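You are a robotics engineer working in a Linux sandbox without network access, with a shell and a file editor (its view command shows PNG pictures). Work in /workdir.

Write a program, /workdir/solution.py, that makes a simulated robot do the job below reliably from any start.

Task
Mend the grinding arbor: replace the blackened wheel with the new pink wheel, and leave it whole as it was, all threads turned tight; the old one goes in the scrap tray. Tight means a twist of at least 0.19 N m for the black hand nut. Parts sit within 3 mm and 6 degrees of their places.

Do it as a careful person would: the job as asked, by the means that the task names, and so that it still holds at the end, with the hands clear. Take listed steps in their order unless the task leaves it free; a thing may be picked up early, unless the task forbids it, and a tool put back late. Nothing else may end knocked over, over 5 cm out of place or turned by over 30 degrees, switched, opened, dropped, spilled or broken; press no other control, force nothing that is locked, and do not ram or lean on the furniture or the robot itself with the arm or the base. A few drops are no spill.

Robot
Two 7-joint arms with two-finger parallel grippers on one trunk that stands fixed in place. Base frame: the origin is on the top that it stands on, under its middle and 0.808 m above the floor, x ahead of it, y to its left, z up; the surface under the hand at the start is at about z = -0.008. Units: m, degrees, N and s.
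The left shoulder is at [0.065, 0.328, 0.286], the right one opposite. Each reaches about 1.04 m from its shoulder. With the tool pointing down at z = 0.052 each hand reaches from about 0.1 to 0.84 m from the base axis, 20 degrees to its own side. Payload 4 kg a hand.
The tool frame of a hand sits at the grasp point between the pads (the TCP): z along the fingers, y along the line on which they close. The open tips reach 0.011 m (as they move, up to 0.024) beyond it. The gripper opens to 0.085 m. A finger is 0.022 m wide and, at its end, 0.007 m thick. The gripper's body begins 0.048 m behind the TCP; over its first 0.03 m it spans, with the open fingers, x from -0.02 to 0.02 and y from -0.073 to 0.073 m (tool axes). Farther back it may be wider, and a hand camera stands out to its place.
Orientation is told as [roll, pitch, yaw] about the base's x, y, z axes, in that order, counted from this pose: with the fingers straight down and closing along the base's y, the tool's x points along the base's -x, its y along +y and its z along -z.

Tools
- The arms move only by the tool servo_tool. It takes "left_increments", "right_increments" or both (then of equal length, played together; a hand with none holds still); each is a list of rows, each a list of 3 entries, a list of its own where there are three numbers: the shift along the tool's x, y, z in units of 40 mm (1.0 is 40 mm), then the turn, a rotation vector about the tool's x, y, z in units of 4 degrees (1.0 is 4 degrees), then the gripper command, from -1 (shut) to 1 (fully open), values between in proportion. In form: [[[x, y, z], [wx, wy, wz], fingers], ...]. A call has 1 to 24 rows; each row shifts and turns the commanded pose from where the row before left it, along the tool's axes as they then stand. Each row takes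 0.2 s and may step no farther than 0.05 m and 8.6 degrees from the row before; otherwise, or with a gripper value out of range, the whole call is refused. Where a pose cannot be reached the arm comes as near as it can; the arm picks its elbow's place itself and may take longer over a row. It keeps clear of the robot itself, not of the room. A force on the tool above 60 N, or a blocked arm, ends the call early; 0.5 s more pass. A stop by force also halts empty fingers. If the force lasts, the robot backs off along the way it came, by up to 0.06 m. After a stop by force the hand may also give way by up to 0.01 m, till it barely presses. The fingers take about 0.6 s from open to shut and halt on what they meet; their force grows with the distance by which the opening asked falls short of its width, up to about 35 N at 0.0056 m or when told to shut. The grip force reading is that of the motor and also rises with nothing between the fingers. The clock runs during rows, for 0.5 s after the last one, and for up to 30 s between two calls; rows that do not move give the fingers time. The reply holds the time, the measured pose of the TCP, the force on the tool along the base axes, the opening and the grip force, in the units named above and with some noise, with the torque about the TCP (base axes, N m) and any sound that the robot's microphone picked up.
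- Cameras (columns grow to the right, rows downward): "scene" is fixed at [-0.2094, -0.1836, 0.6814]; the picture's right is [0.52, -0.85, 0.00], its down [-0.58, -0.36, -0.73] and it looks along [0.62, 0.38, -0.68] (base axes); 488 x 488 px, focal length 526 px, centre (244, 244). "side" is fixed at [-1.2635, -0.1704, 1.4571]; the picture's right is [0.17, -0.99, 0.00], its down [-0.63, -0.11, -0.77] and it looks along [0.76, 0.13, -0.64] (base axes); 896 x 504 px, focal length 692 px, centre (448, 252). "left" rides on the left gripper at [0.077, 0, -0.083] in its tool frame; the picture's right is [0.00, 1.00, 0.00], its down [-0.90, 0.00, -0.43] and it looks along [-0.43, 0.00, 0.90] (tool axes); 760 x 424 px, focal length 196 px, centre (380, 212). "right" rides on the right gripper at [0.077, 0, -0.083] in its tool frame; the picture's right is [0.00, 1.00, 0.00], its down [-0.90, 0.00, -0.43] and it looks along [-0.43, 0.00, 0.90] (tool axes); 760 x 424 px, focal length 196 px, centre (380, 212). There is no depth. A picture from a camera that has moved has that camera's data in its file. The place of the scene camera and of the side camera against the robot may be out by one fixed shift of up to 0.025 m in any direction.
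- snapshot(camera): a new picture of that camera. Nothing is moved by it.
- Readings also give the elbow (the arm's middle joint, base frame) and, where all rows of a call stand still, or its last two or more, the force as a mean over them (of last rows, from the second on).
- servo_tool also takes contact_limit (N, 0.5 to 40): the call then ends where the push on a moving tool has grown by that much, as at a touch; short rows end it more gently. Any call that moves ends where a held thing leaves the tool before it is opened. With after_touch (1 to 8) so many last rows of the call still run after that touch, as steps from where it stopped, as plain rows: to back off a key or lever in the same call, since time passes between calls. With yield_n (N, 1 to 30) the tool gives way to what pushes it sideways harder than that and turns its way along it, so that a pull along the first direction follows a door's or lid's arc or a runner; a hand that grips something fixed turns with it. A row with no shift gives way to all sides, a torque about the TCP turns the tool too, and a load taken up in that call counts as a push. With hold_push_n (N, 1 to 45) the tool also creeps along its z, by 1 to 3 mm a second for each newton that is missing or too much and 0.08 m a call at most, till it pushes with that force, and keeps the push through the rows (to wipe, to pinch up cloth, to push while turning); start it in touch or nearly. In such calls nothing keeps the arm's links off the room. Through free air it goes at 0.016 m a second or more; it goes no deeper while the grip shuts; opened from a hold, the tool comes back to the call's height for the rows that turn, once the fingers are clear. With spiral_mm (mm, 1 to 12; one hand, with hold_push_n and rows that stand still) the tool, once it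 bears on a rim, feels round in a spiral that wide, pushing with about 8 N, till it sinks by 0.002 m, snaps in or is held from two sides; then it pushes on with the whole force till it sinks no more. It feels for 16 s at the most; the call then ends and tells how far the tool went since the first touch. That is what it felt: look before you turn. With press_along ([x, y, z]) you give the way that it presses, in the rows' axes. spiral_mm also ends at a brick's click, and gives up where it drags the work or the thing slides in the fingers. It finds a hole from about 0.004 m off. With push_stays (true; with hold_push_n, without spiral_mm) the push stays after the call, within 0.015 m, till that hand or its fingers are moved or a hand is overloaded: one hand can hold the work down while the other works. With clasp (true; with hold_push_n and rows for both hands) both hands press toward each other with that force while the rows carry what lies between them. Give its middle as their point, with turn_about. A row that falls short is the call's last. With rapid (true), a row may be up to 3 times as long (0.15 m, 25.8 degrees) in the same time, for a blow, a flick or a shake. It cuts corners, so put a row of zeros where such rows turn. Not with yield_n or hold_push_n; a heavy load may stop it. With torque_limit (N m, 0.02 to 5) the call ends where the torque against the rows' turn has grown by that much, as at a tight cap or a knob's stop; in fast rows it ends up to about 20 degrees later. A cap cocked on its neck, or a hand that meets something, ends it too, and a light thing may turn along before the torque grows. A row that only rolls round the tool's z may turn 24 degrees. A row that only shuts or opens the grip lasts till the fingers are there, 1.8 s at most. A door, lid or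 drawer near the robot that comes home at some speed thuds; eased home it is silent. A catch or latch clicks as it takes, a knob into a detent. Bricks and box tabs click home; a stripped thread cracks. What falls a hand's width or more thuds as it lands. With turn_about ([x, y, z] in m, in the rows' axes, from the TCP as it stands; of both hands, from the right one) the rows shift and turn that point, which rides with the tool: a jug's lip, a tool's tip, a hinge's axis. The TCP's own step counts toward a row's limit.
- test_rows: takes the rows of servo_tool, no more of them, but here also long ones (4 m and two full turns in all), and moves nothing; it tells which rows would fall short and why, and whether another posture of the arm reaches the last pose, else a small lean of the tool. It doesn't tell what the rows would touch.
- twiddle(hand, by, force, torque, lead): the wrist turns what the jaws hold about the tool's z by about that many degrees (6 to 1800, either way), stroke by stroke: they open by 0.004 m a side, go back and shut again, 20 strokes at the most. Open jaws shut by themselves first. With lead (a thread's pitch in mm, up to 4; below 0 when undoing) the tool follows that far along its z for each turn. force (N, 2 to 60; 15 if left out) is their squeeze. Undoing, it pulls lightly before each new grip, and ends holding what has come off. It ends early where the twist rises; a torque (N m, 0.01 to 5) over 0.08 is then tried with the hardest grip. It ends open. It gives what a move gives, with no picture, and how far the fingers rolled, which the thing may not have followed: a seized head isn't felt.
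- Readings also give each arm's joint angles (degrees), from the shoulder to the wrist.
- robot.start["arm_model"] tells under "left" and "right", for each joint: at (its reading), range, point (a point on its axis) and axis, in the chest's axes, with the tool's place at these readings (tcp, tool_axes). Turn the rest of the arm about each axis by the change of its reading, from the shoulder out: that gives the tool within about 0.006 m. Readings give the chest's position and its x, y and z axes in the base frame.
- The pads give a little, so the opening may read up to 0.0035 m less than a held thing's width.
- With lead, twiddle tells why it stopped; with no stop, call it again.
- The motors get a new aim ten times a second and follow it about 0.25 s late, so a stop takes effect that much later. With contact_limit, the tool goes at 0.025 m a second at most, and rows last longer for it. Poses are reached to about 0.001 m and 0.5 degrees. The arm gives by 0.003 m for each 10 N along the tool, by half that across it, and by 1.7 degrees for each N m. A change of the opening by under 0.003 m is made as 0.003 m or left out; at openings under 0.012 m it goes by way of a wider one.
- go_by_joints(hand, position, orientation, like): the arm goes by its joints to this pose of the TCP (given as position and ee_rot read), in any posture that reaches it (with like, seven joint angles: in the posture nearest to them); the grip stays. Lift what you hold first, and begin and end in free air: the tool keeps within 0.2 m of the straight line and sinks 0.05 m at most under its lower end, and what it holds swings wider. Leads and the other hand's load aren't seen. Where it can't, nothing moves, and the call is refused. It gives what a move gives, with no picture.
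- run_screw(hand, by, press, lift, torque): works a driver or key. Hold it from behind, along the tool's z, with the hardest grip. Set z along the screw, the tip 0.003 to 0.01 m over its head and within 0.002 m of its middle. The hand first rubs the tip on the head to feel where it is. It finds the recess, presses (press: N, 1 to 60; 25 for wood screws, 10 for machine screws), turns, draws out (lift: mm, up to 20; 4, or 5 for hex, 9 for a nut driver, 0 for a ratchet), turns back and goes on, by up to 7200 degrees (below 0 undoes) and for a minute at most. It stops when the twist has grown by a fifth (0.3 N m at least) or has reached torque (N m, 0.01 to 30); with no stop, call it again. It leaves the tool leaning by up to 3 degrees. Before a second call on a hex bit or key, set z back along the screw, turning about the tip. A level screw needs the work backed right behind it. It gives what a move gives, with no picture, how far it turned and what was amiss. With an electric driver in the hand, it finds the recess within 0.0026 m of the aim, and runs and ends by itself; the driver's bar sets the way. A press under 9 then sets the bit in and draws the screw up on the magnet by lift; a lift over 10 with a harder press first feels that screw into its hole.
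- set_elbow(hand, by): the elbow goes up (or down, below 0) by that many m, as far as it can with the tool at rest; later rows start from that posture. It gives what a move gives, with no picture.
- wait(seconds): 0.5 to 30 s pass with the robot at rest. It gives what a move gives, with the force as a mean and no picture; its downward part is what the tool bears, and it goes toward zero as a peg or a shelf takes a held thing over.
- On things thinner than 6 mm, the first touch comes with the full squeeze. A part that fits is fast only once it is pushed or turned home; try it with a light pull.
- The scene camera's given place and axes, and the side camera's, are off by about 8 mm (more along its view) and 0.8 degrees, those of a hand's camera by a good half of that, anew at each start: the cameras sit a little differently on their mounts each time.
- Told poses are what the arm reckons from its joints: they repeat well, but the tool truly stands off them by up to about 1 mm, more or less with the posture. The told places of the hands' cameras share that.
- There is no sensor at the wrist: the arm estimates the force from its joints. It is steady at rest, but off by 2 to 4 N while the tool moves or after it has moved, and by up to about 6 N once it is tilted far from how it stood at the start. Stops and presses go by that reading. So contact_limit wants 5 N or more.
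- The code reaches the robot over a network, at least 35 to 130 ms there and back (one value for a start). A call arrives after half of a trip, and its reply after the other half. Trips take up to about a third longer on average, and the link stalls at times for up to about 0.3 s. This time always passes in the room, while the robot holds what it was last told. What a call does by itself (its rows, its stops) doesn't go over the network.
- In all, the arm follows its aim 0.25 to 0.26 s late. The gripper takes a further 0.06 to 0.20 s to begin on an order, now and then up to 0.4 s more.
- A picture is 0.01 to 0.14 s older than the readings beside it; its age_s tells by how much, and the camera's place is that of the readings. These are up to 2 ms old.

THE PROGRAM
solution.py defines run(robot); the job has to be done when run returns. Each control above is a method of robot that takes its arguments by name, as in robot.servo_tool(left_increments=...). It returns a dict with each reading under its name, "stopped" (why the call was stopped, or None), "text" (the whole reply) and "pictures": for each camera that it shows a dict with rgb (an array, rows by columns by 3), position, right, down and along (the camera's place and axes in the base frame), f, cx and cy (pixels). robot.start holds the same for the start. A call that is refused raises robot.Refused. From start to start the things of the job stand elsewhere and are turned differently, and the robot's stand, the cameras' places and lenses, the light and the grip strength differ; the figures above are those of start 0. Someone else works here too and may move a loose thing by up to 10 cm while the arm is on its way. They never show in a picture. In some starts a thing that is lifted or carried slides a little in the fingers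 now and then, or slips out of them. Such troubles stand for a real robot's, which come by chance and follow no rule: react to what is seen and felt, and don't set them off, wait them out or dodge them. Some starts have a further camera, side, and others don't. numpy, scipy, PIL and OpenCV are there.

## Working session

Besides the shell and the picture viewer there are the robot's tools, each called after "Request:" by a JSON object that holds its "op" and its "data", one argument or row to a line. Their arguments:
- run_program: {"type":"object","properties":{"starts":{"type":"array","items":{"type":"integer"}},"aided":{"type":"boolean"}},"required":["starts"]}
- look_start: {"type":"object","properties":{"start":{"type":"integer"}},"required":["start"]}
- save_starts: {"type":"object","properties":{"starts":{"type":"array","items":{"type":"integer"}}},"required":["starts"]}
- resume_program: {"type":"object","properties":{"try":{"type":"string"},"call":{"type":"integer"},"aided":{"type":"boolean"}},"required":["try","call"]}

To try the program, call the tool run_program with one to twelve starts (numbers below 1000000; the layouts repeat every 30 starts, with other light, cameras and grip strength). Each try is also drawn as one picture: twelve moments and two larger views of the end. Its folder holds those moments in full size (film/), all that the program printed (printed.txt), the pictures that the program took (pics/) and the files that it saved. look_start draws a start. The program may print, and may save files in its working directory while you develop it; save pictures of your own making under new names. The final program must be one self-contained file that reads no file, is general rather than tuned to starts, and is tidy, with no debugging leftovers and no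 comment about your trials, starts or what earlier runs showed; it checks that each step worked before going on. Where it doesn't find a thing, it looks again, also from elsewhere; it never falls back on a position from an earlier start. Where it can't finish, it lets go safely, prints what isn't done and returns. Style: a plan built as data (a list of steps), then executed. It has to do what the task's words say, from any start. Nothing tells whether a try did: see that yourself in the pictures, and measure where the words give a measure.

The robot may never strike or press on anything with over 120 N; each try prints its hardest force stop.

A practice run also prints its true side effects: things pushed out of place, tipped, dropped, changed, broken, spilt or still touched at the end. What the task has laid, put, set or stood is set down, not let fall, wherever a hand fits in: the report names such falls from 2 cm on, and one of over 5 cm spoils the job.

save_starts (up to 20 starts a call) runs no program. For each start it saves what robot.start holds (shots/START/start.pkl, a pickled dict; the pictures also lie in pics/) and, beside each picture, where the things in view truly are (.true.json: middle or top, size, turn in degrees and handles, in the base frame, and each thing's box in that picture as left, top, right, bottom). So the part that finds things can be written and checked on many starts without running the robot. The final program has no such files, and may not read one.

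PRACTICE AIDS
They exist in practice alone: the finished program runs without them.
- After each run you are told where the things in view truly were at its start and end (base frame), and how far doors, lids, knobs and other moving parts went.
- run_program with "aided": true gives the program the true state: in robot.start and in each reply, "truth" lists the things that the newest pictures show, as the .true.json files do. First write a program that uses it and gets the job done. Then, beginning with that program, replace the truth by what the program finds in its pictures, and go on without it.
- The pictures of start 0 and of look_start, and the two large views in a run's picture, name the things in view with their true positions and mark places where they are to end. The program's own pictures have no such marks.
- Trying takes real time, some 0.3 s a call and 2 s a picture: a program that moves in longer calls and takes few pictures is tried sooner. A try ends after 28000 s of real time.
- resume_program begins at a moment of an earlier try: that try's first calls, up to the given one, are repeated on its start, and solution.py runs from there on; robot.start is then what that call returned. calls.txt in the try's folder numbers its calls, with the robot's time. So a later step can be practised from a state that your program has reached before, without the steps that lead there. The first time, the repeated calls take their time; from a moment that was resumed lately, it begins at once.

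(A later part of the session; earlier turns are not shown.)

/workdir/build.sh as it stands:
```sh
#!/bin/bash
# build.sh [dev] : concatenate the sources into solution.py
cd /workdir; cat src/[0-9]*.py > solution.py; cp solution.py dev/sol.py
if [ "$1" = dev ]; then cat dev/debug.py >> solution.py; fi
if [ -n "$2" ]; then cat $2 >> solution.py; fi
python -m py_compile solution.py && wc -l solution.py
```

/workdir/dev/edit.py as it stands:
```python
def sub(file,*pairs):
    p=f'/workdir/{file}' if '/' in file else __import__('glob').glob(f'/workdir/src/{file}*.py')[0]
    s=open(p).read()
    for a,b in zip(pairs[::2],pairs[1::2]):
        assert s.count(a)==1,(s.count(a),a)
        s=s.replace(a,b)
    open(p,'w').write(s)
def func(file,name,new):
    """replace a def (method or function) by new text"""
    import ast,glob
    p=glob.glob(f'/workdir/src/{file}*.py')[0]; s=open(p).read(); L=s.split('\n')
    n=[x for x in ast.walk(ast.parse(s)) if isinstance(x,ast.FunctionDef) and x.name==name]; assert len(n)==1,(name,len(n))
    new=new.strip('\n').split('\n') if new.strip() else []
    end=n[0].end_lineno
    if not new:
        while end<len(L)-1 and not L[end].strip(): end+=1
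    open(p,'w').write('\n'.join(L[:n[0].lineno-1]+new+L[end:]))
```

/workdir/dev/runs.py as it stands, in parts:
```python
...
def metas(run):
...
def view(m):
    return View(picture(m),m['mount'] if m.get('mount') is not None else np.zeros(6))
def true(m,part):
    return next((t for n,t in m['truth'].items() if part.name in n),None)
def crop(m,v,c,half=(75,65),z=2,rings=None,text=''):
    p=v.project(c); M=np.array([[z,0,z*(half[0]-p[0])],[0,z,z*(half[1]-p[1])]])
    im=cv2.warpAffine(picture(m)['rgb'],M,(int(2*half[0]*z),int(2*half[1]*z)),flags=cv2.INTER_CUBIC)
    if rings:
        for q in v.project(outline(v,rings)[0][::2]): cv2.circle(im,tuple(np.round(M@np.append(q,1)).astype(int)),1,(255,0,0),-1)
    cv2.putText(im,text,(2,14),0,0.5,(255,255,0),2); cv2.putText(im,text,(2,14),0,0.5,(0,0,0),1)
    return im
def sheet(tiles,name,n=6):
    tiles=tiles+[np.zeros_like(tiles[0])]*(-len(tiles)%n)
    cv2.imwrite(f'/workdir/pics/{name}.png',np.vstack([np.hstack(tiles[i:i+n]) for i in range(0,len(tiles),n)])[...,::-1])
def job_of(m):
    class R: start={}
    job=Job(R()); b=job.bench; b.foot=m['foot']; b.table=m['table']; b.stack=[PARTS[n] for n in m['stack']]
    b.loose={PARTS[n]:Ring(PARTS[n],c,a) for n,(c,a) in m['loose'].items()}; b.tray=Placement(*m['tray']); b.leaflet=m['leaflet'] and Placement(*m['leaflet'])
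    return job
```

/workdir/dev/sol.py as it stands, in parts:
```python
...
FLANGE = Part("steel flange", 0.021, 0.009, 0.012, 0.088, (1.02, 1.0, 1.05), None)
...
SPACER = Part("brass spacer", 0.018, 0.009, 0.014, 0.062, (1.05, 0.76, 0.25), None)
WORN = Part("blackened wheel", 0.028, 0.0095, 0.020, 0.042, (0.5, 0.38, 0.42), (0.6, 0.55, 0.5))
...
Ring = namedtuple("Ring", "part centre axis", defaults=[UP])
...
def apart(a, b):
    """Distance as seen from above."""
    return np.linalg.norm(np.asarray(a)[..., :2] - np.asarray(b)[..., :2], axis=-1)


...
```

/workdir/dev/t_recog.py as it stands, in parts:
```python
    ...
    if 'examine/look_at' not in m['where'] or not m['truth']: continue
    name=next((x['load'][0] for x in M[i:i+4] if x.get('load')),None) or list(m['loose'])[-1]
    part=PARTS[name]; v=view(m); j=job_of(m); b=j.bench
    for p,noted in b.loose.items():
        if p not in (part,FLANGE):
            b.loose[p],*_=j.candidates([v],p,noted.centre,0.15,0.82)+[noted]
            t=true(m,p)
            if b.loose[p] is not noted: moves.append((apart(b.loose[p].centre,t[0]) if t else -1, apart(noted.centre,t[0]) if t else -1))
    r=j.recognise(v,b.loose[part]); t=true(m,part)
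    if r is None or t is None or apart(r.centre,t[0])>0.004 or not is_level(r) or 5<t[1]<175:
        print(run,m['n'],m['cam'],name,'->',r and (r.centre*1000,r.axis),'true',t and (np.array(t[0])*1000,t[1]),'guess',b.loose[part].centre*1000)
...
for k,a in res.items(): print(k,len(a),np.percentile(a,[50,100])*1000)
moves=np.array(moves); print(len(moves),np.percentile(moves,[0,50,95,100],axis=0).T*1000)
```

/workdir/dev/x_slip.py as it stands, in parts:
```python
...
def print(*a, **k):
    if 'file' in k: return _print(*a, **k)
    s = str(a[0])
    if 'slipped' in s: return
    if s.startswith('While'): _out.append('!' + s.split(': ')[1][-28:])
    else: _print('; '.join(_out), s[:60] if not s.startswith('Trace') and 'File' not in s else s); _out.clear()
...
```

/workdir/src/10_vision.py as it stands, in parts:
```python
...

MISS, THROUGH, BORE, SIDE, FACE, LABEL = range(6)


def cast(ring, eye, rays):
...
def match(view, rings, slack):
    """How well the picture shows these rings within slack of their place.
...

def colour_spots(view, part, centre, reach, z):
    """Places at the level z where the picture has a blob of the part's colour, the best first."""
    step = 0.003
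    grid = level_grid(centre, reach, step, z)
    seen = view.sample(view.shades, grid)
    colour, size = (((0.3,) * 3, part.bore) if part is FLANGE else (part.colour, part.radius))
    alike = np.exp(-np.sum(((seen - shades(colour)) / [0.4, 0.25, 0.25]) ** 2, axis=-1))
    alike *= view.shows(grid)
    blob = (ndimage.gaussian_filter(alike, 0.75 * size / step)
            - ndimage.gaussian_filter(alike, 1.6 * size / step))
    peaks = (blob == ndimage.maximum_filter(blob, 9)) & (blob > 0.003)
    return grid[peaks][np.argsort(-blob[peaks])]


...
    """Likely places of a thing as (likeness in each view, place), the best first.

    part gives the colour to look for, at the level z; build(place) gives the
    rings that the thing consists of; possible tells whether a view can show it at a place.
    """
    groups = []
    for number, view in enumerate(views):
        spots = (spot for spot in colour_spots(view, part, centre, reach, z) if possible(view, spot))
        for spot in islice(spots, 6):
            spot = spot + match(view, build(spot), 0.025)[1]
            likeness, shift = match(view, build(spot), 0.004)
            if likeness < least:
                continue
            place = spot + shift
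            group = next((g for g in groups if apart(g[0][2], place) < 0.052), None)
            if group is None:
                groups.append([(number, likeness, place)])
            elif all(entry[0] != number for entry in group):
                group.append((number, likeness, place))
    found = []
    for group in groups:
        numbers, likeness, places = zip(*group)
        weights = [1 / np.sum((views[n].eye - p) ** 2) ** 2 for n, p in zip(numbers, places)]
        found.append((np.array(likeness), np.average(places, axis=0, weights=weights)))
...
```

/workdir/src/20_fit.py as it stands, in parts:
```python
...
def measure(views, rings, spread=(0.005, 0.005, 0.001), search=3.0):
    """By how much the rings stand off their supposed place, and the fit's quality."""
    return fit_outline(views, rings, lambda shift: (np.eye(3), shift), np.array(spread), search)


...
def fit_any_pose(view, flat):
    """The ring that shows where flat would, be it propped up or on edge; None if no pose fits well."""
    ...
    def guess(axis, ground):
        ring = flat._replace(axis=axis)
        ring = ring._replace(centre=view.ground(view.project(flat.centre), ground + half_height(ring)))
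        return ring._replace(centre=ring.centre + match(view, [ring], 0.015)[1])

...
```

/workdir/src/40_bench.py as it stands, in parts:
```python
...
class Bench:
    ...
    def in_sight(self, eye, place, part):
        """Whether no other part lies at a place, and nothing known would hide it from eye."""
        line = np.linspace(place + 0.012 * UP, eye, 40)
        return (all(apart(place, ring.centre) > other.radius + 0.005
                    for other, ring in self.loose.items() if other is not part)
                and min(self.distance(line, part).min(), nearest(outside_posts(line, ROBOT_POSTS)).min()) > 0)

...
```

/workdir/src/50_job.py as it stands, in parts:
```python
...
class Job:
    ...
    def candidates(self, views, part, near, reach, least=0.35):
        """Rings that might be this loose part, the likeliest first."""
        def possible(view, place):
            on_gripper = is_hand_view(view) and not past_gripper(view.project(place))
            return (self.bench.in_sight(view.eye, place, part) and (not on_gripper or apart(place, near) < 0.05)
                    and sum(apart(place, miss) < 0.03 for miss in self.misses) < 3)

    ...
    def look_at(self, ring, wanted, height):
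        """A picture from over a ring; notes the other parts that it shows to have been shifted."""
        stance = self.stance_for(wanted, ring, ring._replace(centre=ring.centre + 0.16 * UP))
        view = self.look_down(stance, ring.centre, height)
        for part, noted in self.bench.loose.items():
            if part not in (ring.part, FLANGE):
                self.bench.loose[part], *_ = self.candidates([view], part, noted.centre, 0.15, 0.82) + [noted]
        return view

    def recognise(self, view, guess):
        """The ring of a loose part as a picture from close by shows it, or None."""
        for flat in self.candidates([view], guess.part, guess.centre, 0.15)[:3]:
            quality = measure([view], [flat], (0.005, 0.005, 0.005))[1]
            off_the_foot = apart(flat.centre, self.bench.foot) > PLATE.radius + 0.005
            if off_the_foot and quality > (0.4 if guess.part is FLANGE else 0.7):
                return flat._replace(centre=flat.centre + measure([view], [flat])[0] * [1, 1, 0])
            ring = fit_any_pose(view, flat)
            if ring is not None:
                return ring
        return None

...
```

View /workdir/pics/odd.png

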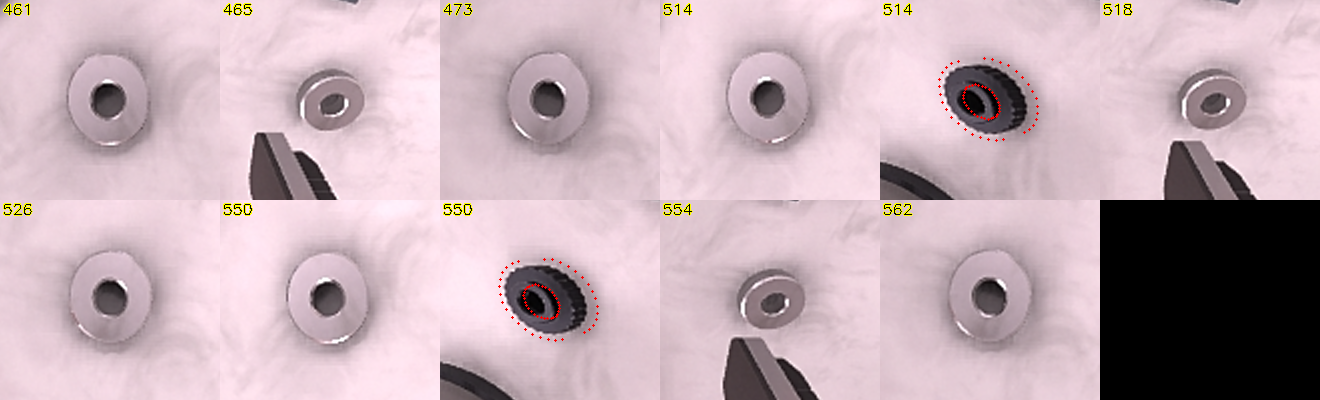

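```bash
cd /workdir/dev && python - <<'E'
from edit import *
sub('10','''            if likeness < least:
                continue
            place = spot + shift
''','''            place = spot + shift
            if likeness < least or not possible(view, place):
                continue
''')
sub('50','''            if part not in (ring.part, FLANGE):
                self.bench.loose[part], *_ = self.candidates([view], part, noted.centre, 0.15, 0.82) + [noted]
''','''            seen = part not in (ring.part, FLANGE) and self.candidates([view], part, noted.centre, 0.15, 0.82)
            if seen and apart(seen[0].centre, noted.centre) > 0.012:
                self.bench.loose[part] = seen[0]
''','''        for flat in self.candidates([view], guess.part, guess.centre, 0.15)[:3]:
''','''        candidates = self.candidates([view], guess.part, guess.centre, 0.15)[:3]
        for flat in sorted(candidates, key=lambda ring: apart(ring.centre, guess.centre) > 0.01):
''')
sub('dev/t_recog.py','''            b.loose[p],*_=j.candidates([v],p,noted.centre,0.15,0.82)+[noted]
            t=true(m,p)
            if b.loose[p] is not noted: moves.append((apart(b.loose[p].centre,t[0]) if t else -1, apart(noted.centre,t[0]) if t else -1))
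''','''            seen=j.candidates([v],p,noted.centre,0.15,0.82); t=true(m,p)
            if seen and apart(seen[0].centre,noted.centre)>0.012: b.loose[p]=seen[0]; print('MOVED',run,m['n'],p.name,noted.centre*1000,seen[0].centre*1000,t and np.array(t[0])*1000)
''',"moves=np.array(moves); print(len(moves),np.percentile(moves,[0,50,95,100],axis=0).T*1000)","",
"    if r is None or t is None or","    if r is None and (t is None or apart(t[0],b.loose[part].centre)>0.02): continue\n    if r is None or t is None or")
E
cd .. && ./build.sh && cd dev && python t_recog.py 015 016 019 020 2>&1 | cut -c1-220 | tail -40
```

```text
1672 solution.py
015_start34 215 right brass spacer -> (array([288.5,  45.7,  -1.8]), array([0., 0., 1.])) true (array([291.,  42.,   6.]), 28) guess [289.6  38.8  -1.8]
015_start37 233 right blackened wheel -> (array([379.6, 262.2,   4.2]), array([0., 0., 1.])) true (array([379., 256.,   5.]), 0) guess [378.3 256.3   4.2]
015_start38 356 left blackened wheel -> None true (array([260.,  15.,  10.]), 0) guess [260.   15.3   9.1]
015_start39 201 left brass spacer -> None true (array([575., -27.,  68.]), 0) guess [574.7 -27.1   5.8]
015_start39 316 left brass spacer -> None true (array([575., -27.,  68.]), 0) guess [574.7 -27.1   5.8]
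015_start39 429 left brass spacer -> None true (array([575., -27.,  68.]), 0) guess [574.7 -27.1   5.8]
015_start39 537 left brass spacer -> None true (array([575., -27.,  68.]), 0) guess [574.7 -27.1   5.8]
015_start59 366 right blackened wheel -> None true (array([803.,   8.,  13.]), 0) guess [803.7   7.9  11.5]
015_start59 375 right blackened wheel -> None true (array([803.,   8.,  13.]), 0) guess [803.7   7.9  11.5]
016_start72 302 left blackened wheel -> None true (array([361., -53.,  11.]), 0) guess [361.5 -53.4  10.9]
016_start75 303 right blackened wheel -> None true (array([272.,  69.,  13.]), 0) guess [272.2  69.4  12. ]
MOVED 016_start79 235 brass spacer [357.  134.4  -0.4] [346.6 140.5  -0.4] [357. 134.   0.]
016_start79 235 right blackened wheel -> None true (array([ 312., -180.,    7.]), 0) guess [ 311.1 -180.8    6.6]
019_start4 461 right blackened wheel -> None true (array([ 241., -216.,    5.]), 0) guess [ 240.8 -217.4    5.5]
019_start4 465 right blackened wheel -> None true (array([ 241., -216.,    5.]), 0) guess [ 240.8 -217.4    5.5]
MOVED 020_start0 159 coarse blue wheel [576.5 309.1  -0.5] [590.7 312.9  -0.5] [590. 313.   0.]
MOVED 020_start0 318 coarse blue wheel [576.5 309.1  -0.5] [588.8 312.9  -0.5] [590. 313.   0.]
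MOVED 020_start0 424 coarse blue wheel [576.5 309.1  -0.5] [592.4 313.7  -0.5] [590. 313.   0.]
020_start0 424 left steel flange -> None true (array([435., 183.,  -2.]), 0) guess [435.7 183.4  -2.5]
MOVED 020_start0 432 coarse blue wheel [576.5 309.1  -0.5] [591.7 313.2  -0.5] [590. 313.   0.]
020_start0 432 left steel flange -> None true (array([435., 183.,  -2.]), 0) guess [435.7 183.4  -2.5]
MOVED 020_start0 444 coarse blue wheel [576.5 309.1  -0.5] [591.7 313.5  -0.5] [590. 313.   0.]
020_start0 444 left steel flange -> None true (array([435., 183.,  -2.]), 0) guess [435.7 183.4  -2.5]
MOVED 020_start0 452 coarse blue wheel [576.5 309.1  -0.5] [592.1 312.3  -0.5] [590. 313.   0.]
020_start0 452 left steel flange -> None true (array([435., 183.,  -2.]), 0) guess [435.7 183.4  -2.5]
020_start0 468 left steel flange -> None true (array([435., 183.,  -2.]), 0) guess [435.7 183.4  -2.5]
MOVED 020_start0 472 coarse blue wheel [576.5 309.1  -0.5] [589.9 312.4  -0.5] [590. 313.   0.]
020_start0 472 left steel flange -> None true (array([435., 183.,  -2.]), 0) guess [435.7 183.4  -2.5]
MOVED 020_start0 498 coarse blue wheel [576.5 309.1  -0.5] [590.2 311.9  -0.5] [590. 313.   0.]
020_start0 498 left steel flange -> None true (array([435., 183.,  -2.]), 0) guess [435.7 183.4  -2.5]
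020_start10 154 left black hand nut -> (array([459.2, 117. ,  -0.5]), array([ 0., -0.,  1.])) true (array([457., 121.,   0.]), 180) guess [532.6 -29.4  -0.3]
020_start23 157 left black hand nut -> (array([665. ,  84.7,  12.2]), array([-0.1, -0.1,  1. ])) true (array([665.,  84.,   7.]), 180) guess [470.2  34.1   6.7]
pink wheel 40 [1.1 2.3]
brass spacer 41 [1.1 2.4]
thin green wheel 36 [1.  2.1]
steel flange 47 [1.5 2.7]
black hand nut 54 [1.2 4. ]
blackened wheel 7 [1.2 3.4]
```

```bash
cd /workdir/dev && python - <<'E'
from edit import *
sub('10','''def colour_spots(view, part, centre, reach, z):
    """Places at the level z where the picture has a blob of the part's colour, the best first."""
''','''def blob_of(part):
    """The colour and the radius of the blob by which a part catches the eye."""
    return (BORE_COLOUR, part.bore) if part is FLANGE else (part.colour, part.radius)


def colour_spots(view, part, centre, reach, z):
    """Places at the level z where the picture has the part's blob, the best first."""
''','''    colour, size = (((0.3,) * 3, part.bore) if part is FLANGE else (part.colour, part.radius))
''','''    colour, size = blob_of(part)
''','match(view, build(spot), 0.025)[1]','match(view, build(spot), 0.9 * blob_of(part)[1])[1]',
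'''MISS, THROUGH, BORE, SIDE, FACE, LABEL = range(6)
''','''MISS, THROUGH, BORE, SIDE, FACE, LABEL = range(6)
BORE_COLOUR = (0.3, 0.3, 0.3)
''')
sub('50','noted.centre) > 0.012','noted.centre) > 0.015')
sub('dev/t_recog.py','noted.centre)>0.012','noted.centre)>0.017',' or list(m[\'loose\'])[-1]\n',' or list(m[\'loose\'])[-1]\n    if name==WORN.name and "scrap" not in m["where"]: continue\n')
E
cd .. && ./build.sh && cd dev && python t_recog.py 015 016 019 020 2>&1 | cut -c1-220 | tail -40
```

```text
1678 solution.py
015_start34 215 right brass spacer -> (array([288.5,  45.7,  -1.8]), array([0., 0., 1.])) true (array([291.,  42.,   6.]), 28) guess [289.6  38.8  -1.8]
015_start37 233 right blackened wheel -> (array([379.6, 262.2,   4.2]), array([0., 0., 1.])) true (array([379., 256.,   5.]), 0) guess [378.3 256.3   4.2]
015_start39 201 left brass spacer -> None true (array([575., -27.,  68.]), 0) guess [574.7 -27.1   5.8]
015_start39 316 left brass spacer -> None true (array([575., -27.,  68.]), 0) guess [574.7 -27.1   5.8]
015_start39 429 left brass spacer -> None true (array([575., -27.,  68.]), 0) guess [574.7 -27.1   5.8]
015_start39 537 left brass spacer -> None true (array([575., -27.,  68.]), 0) guess [574.7 -27.1   5.8]
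020_start0 424 left steel flange -> None true (array([435., 183.,  -2.]), 0) guess [435.7 183.4  -2.5]
020_start0 432 left steel flange -> None true (array([435., 183.,  -2.]), 0) guess [435.7 183.4  -2.5]
020_start0 444 left steel flange -> None true (array([435., 183.,  -2.]), 0) guess [435.7 183.4  -2.5]
020_start0 452 left steel flange -> None true (array([435., 183.,  -2.]), 0) guess [435.7 183.4  -2.5]
020_start0 468 left steel flange -> None true (array([435., 183.,  -2.]), 0) guess [435.7 183.4  -2.5]
020_start0 472 left steel flange -> None true (array([435., 183.,  -2.]), 0) guess [435.7 183.4  -2.5]
020_start0 498 left steel flange -> None true (array([435., 183.,  -2.]), 0) guess [435.7 183.4  -2.5]
020_start10 154 left black hand nut -> (array([459.2, 117. ,  -0.5]), array([ 0., -0.,  1.])) true (array([457., 121.,   0.]), 180) guess [532.6 -29.4  -0.3]
pink wheel 40 [1.1 2.3]
brass spacer 41 [1.1 2.4]
thin green wheel 36 [1.  2.1]
steel flange 46 [1.5 2.7]
black hand nut 54 [1.2 4. ]
blackened wheel 7 [1.2 3.4]
```

```bash
cd /workdir/dev && python - <<'E'
from runs import *
np.set_printoptions(precision=3)
tiles=[]
for m in metas('020_start0'):
    if m['n'] in (212,424,432,444):
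        v=view(m); j=job_of(m); b=j.bench; c=np.array(true(m,FLANGE)[0])
        print(m['n'],[(s,b.in_sight(v.eye,s,FLANGE)) for s in colour_spots(v,FLANGE,c,0.15,c[2])[:5]], match(v,[Ring(FLANGE,c)],0.004), measure([v],[Ring(FLANGE,c)],(.005,)*3))
        tiles.append(crop(m,v,c,(80,70),2,[Ring(FLANGE,c)],str(m['n'])))
for m in metas('015_start34'):
    if m['n']==215:
        v=view(m); j=job_of(m); r=j.recognise(v,j.bench.loose[SPACER]); print(measure([v],[r],(.005,)*3),measure([v],[r]),fit_any_pose(v,r)[1:]); tiles.append(crop(m,v,r.centre,(80,70),2,[r],str(m['n'])))
sheet(tiles,'odd',5)
E
```

```text
Traceback (most recent call last):
  File "<stdin>", line 6, in <module>
TypeError: 'NoneType' object is not subscriptable
```

View /workdir/pics/odd.png

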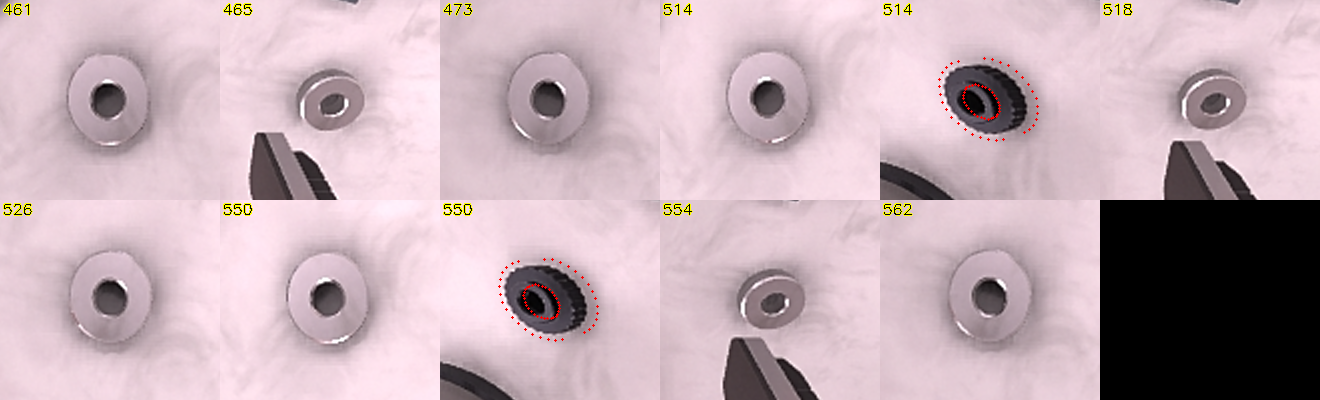

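```bash
cd /workdir && ls && ls dev src && wc -l src/* && cat build.sh && cat src/00_head.py src/10_vision.py
```

```text
__pycache__
build.sh
dev
pics
runs
shots
solution.py
src
start0
tools_dump.py
dev:
data.py
debug.py
dry.py
edit.py
fit_tilt_kept.txt
lib0.py
lib1.py
plan_check.py
runs.py
slips.sh
sol.py
src_bak1
t_cal.py
t_coarse.py
t_false.py
t_fl.py
t_hand.py
t_leaf.py
t_mosaic.py
t_moves.py
t_onsp.py
t_pose.py
t_recog.py
t_rise.py
t_rise2.py
t_rise3.py
t_rival.py
t_shape.py
t_slide.py
t_small.py
t_tilt.py
t_traymove.py
t_wide.py
why.py
x_drop.py
x_slip.py
x_track.py

src:
00_head.py
10_vision.py
20_fit.py
30_arm.py
40_bench.py
50_job.py
  113 src/00_head.py
  200 src/10_vision.py
  300 src/20_fit.py
  302 src/30_arm.py
  114 src/40_bench.py
  649 src/50_job.py
 1678 total
#!/bin/bash
# build.sh [dev] : concatenate the sources into solution.py
cd /workdir; cat src/[0-9]*.py > solution.py; cp solution.py dev/sol.py
if [ "$1" = dev ]; then cat dev/debug.py >> solution.py; fi
if [ -n "$2" ]; then cat $2 >> solution.py; fi
python -m py_compile solution.py && wc -l solution.py
"""Mend the grinding arbor: swap the blackened wheel for the pink one.

The stack is taken off the spindle from the top down and laid out on the table,
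the blackened wheel goes into the scrap tray, and the stack is built up again on
the pink wheel.  PLAN, at the end of the file, lists the steps; Job carries them out.

Lengths are in m and angles in degrees; places are in the robot's base frame.
"""

from collections import namedtuple
from contextlib import suppress
from itertools import islice, product

import cv2
import numpy as np
from scipy import ndimage
from scipy.optimize import least_squares
from scipy.spatial.transform import Rotation

# ---------------------------------------------------------------------------
# The things of the job
# ---------------------------------------------------------------------------

# Every part is a ring.  "seat" is the height of its underside over the table
# when it sits on the spindle.  Colours are relative to the table's; "label" is
# the colour of a wheel's paper label.
Part = namedtuple("Part", "name radius bore height seat colour label")

CREAM = (1.25, 1.2, 1.13)
NUT = Part("black hand nut", 0.0177, 0.007, 0.016, 0.1005, (0.28, 0.28, 0.31), None)
FLANGE = Part("steel flange", 0.021, 0.009, 0.012, 0.088, (1.02, 1.0, 1.05), None)
GREEN = Part("thin green wheel", 0.028, 0.0095, 0.012, 0.076, (0.58, 0.93, 0.76), CREAM)
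SPACER = Part("brass spacer", 0.018, 0.009, 0.014, 0.062, (1.05, 0.76, 0.25), None)
WORN = Part("blackened wheel", 0.028, 0.0095, 0.020, 0.042, (0.5, 0.38, 0.42), (0.6, 0.55, 0.5))
PINK = Part("pink wheel", 0.028, 0.0095, 0.020, 0.042, (1.28, 0.78, 0.88), CREAM)
BLUE = Part("coarse blue wheel", 0.028, 0.0095, 0.016, None, (0.58, 0.8, 1.2), CREAM)
PLATE = Part("arbor's foot", 0.051, 0.0, 0.012, 0.0, (0.5, 0.58, 0.62), None)

LABEL_RADIUS = 0.020
SPINDLE_TOP = 0.113
THREAD_PITCH = 0.00175
THREAD_LENGTH = 0.0105
TRAY_SIZE = np.array([0.13, 0.11, 0.03])
TRAY_FLOOR = 0.004

UP = np.array([0.0, 0.0, 1.0])

# A part in space: its middle and the direction of its axis.
Ring = namedtuple("Ring", "part centre axis", defaults=[UP])


class Setback(Exception):
    """A step did not work out this time."""


class NoWay(Setback):
    """No clear way leads to where a hand is wanted."""


class Slip(Setback):
    """A ring has left the fingers."""

    def __init__(self, ring):
        super().__init__(f"the {ring.part.name} slipped out of the fingers")
        self.ring = ring


def unit(vector):
    return vector / np.linalg.norm(vector, axis=-1, keepdims=True)


def wrap(angle):
    return (angle + 180.0) % 360.0 - 180.0


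def bearing(vector):
    return np.degrees(np.arctan2(vector[1], vector[0]))


def toward(angle):
    return np.array([np.cos(np.radians(angle)), np.sin(np.radians(angle)), 0.0])


def at_height(place, z):
    return np.array([place[0], place[1], z])


def apart(a, b):
    """Distance as seen from above."""
    return np.linalg.norm(np.asarray(a)[..., :2] - np.asarray(b)[..., :2], axis=-1)


def level_grid(centre, reach, step, z):
    """Points of a level square around centre; the first index runs along x."""
    offsets = np.arange(-reach, reach + step / 2, step)
    x, y = np.meshgrid(centre[0] + offsets, centre[1] + offsets, indexing="ij")
    return np.stack([x, y, np.full_like(x, z)], axis=-1)


def is_level(ring):
    return abs(ring.axis[2]) > 0.995


def top_face(ring):
    """A ring's upper face, as a ring without height."""
    return Ring(ring.part._replace(height=1e-4), ring.centre + ring.axis * ring.part.height / 2, ring.axis)


def stacked(parts, foot):
    """The rings of parts that sit on the spindle whose foot is given."""
    return [Ring(part, foot + UP * (part.seat + part.height / 2)) for part in parts]


# ---------------------------------------------------------------------------
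# Pictures
# ---------------------------------------------------------------------------

def shades(rgb):
    """Brightness and two colour differences, weighted for comparing patches."""
    red, green, blue = np.moveaxis(np.asarray(rgb, np.float32), -1, 0)
    return np.stack([(red + green + blue) / 3, 1.3 * (red - green),
                     1.3 * (blue - (red + green) / 2)], axis=-1)


class View:
    """A picture with its camera's place, in colours relative to the table's.

    mount corrects the camera's place: a shift and a rotation vector (radians),
    both in the camera's axes.
    """

    def __init__(self, picture, mount=np.zeros(6)):
        self.told_eye = np.asarray(picture["position"], float)
        self.told_axes = np.column_stack([picture[k] for k in ("right", "down", "along")])
        self.focal = picture["f"]
        self.middle = np.array([picture["cx"], picture["cy"]]) - 0.5
        self.rgb = np.asarray(picture["rgb"], np.float32)
        self.size = np.array(self.rgb.shape[1::-1])
        self.remount(mount)
        self.rgb = self.rgb / self._table_colour()
        self.shades = shades(self.rgb)

    def remount(self, mount):
        self.eye = self.told_eye + self.told_axes @ mount[:3]
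        self.axes = self.told_axes @ Rotation.from_rotvec(mount[3:]).as_matrix()

    def _table_colour(self):
        """The usual colour of the brighter half of the table near the camera's aim."""
        aim = self.ground(self.middle - [0, 0.15 * self.size[1]], 0.0)
        if self.eye[2] > 0.58:
            aim = np.array([0.4, 0.0, 0.0])
        reach = min(0.25, self.eye[2])
        points = level_grid(aim, reach, reach / 25, 0.0).reshape(-1, 3)
        colours = self.sample(self.rgb, points[self.shows(points)])
        if len(colours) < 50:
            colours = self.rgb[::8, ::8].reshape(-1, 3)
        light = colours.sum(axis=1)
        usual = (light >= np.percentile(light, 40)) & (light <= np.percentile(light, 80))
        return np.maximum(np.median(colours[usual], axis=0), 1.0)

    def project(self, points):
        local = (np.asarray(points) - self.eye) @ self.axes
        return local[..., :2] / np.maximum(local[..., 2:], 1e-3) * self.focal + self.middle

    def shows(self, points, margin=1):
        pixels = self.project(points)
        return np.all((pixels >= margin) & (pixels <= self.size - 1 - margin), axis=-1)

    def rays(self, pixels):
        flat = (np.asarray(pixels) - self.middle) / self.focal
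        return np.concatenate([flat, np.ones_like(flat[..., :1])], axis=-1) @ self.axes.T

    def ground(self, pixels, z):
        """Where the rays of these pixels meet the level z."""
        rays = self.rays(pixels)
        return self.eye + rays * (z - self.eye[2]) / np.minimum(rays[..., 2:], -1e-3)

    def scale(self, point):
        """Pixels per metre at this point."""
        return self.focal / max((point - self.eye) @ self.axes[:, 2], 0.02)

    def sample(self, image, points):
        return read_pixels(image, self.project(points))


def read_pixels(image, pixels):
    """Interpolated values of an image at (column, row) places."""
    where = [pixels[..., 1], pixels[..., 0]]
    if image.ndim == 2:
        return ndimage.map_coordinates(image, where, order=1, mode="nearest")
    return np.stack([read_pixels(image[..., k], pixels) for k in range(image.shape[2])], axis=-1)


# ---------------------------------------------------------------------------
# Finding rings: paint what they should look like, and match that
# ---------------------------------------------------------------------------

MISS, THROUGH, BORE, SIDE, FACE, LABEL = range(6)
BORE_COLOUR = (0.3, 0.3, 0.3)


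def cast(ring, eye, rays):
    """What each ray from eye meets of a ring."""
    part, origin, axis = ring.part, eye - ring.centre, ring.axis
    faces = (np.array([-0.5, 0.5]) * part.height - origin @ axis) / (rays @ axis + 1e-9)[..., None]
    crossings = origin + rays[..., None, :] * np.clip(np.sort(faces), 0, 10)[..., None]
    first, second = np.moveaxis(crossings - (crossings @ axis)[..., None] * axis, -2, 0)
    way = second - first
    share = np.clip(-np.sum(first * way, -1) / (np.sum(way * way, -1) + 1e-12), 0, 1)
    enters, passes, leaves = np.linalg.norm([first, first + share[..., None] * way, second], axis=-1)
    return np.select(
        [(enters < part.bore) & (leaves < part.bore), enters < part.bore,
         (enters < LABEL_RADIUS) & (part.label is not None), enters < part.radius,
         passes < part.radius],
        [THROUGH, BORE, LABEL, FACE, SIDE], MISS)


def paint(view, rings, pixels):
    """The expected shades of these pixels; rings are listed from the lowest up."""
    rays = view.rays(pixels)
    image = np.full(rays.shape, 0.92, np.float32)
    for ring in rings:
        colour, met = np.array(ring.part.colour), cast(ring, view.eye, rays)
        if ring.part is FLANGE and len(rings) == 1 and np.any(met == FACE):
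            # Polished steel is as bright as whatever it mirrors.
            colour *= np.clip(np.median(read_pixels(view.shades[..., 0], pixels[met == FACE])), 0.45, 1.2)
        palette = np.array([colour, [0.25] * 3, 0.45 * colour, 0.8 * colour, colour,
                            ring.part.label or colour])
        image[met != MISS] = palette[met[met != MISS]]
    return cv2.GaussianBlur(shades(image), (0, 0), 0.9)


def match(view, rings, slack):
    """How well the picture shows these rings within slack of their place.

    Returns the likeness (1 at best) and the level shift that gives it.
    """
    top = rings[-1].centre
    turn = np.linspace(0, 360, 12, endpoint=False)
    around = np.array([toward(angle) for angle in turn])
    hull = np.concatenate([
        ring.centre + around * (ring.part.radius + 0.008) + side * UP * half_height(ring)
        for ring in rings for side in (-1, 1)])
    corners = view.project(hull)
    low = np.maximum(np.floor(corners.min(axis=0)), 0).astype(int)
    high = np.minimum(np.ceil(corners.max(axis=0)) + 1, view.size).astype(int)
    if not view.shows(top) or np.any(high - low < 6) or np.any(high - low > 260):
        return 0.0, np.zeros(3)
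    pixels = np.stack(np.meshgrid(np.arange(low[0], high[0]), np.arange(low[1], high[1])), -1)
    pattern = paint(view, rings, pixels)
    play = int(np.ceil(slack * view.scale(top)))
    first, last = np.maximum(low - play, 0), np.minimum(high + play, view.size)
    window = view.shades[first[1]:last[1], first[0]:last[0]]
    _, likeness, _, (x, y) = cv2.minMaxLoc(cv2.matchTemplate(window, pattern, cv2.TM_CCOEFF_NORMED))
    seen = window[y:y + pattern.shape[0], x:x + pattern.shape[1]]
    contrast = np.sqrt(seen.var(axis=(0, 1)).sum() / (pattern.var(axis=(0, 1)).sum() + 1e-9))
    shift = view.ground(view.project(top) + first + (x, y) - low, top[2]) - top
    return likeness * min(1.0, contrast / 0.5, 2.5 / (contrast + 1e-9)), shift


def half_height(ring):
    """How far a ring reaches above and below its middle."""
    upright = abs(ring.axis[2])
    return ring.part.height / 2 * upright + ring.part.radius * np.sqrt(max(0.0, 1 - upright ** 2))


def blob_of(part):
    """The colour and the radius of the blob by which a part catches the eye."""
    return (BORE_COLOUR, part.bore) if part is FLANGE else (part.colour, part.radius)


def colour_spots(view, part, centre, reach, z):
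    """Places at the level z where the picture has the part's blob, the best first."""
    step = 0.003
    grid = level_grid(centre, reach, step, z)
    seen = view.sample(view.shades, grid)
    colour, size = blob_of(part)
    alike = np.exp(-np.sum(((seen - shades(colour)) / [0.4, 0.25, 0.25]) ** 2, axis=-1))
    alike *= view.shows(grid)
    blob = (ndimage.gaussian_filter(alike, 0.75 * size / step)
            - ndimage.gaussian_filter(alike, 1.6 * size / step))
    peaks = (blob == ndimage.maximum_filter(blob, 9)) & (blob > 0.003)
    return grid[peaks][np.argsort(-blob[peaks])]


def sightings(views, part, build, z, centre, reach, possible=lambda view, place: True, least=0.5):
    """Likely places of a thing as (likeness in each view, place), the best first.

    part gives the colour to look for, at the level z; build(place) gives the
    rings that the thing consists of; possible tells whether a view can show it at a place.
    """
    groups = []
    for number, view in enumerate(views):
        spots = (spot for spot in colour_spots(view, part, centre, reach, z) if possible(view, spot))
        for spot in islice(spots, 6):
            spot = spot + match(view, build(spot), 0.9 * blob_of(part)[1])[1]
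            likeness, shift = match(view, build(spot), 0.004)
            place = spot + shift
            if likeness < least or not possible(view, place):
                continue
            group = next((g for g in groups if apart(g[0][2], place) < 0.052), None)
            if group is None:
                groups.append([(number, likeness, place)])
            elif all(entry[0] != number for entry in group):
                group.append((number, likeness, place))
    found = []
    for group in groups:
        numbers, likeness, places = zip(*group)
        weights = [1 / np.sum((views[n].eye - p) ** 2) ** 2 for n, p in zip(numbers, places)]
        found.append((np.array(likeness), np.average(places, axis=0, weights=weights)))
    return sorted(found, key=lambda entry: -np.sum((entry[0] - least) ** 2))
```

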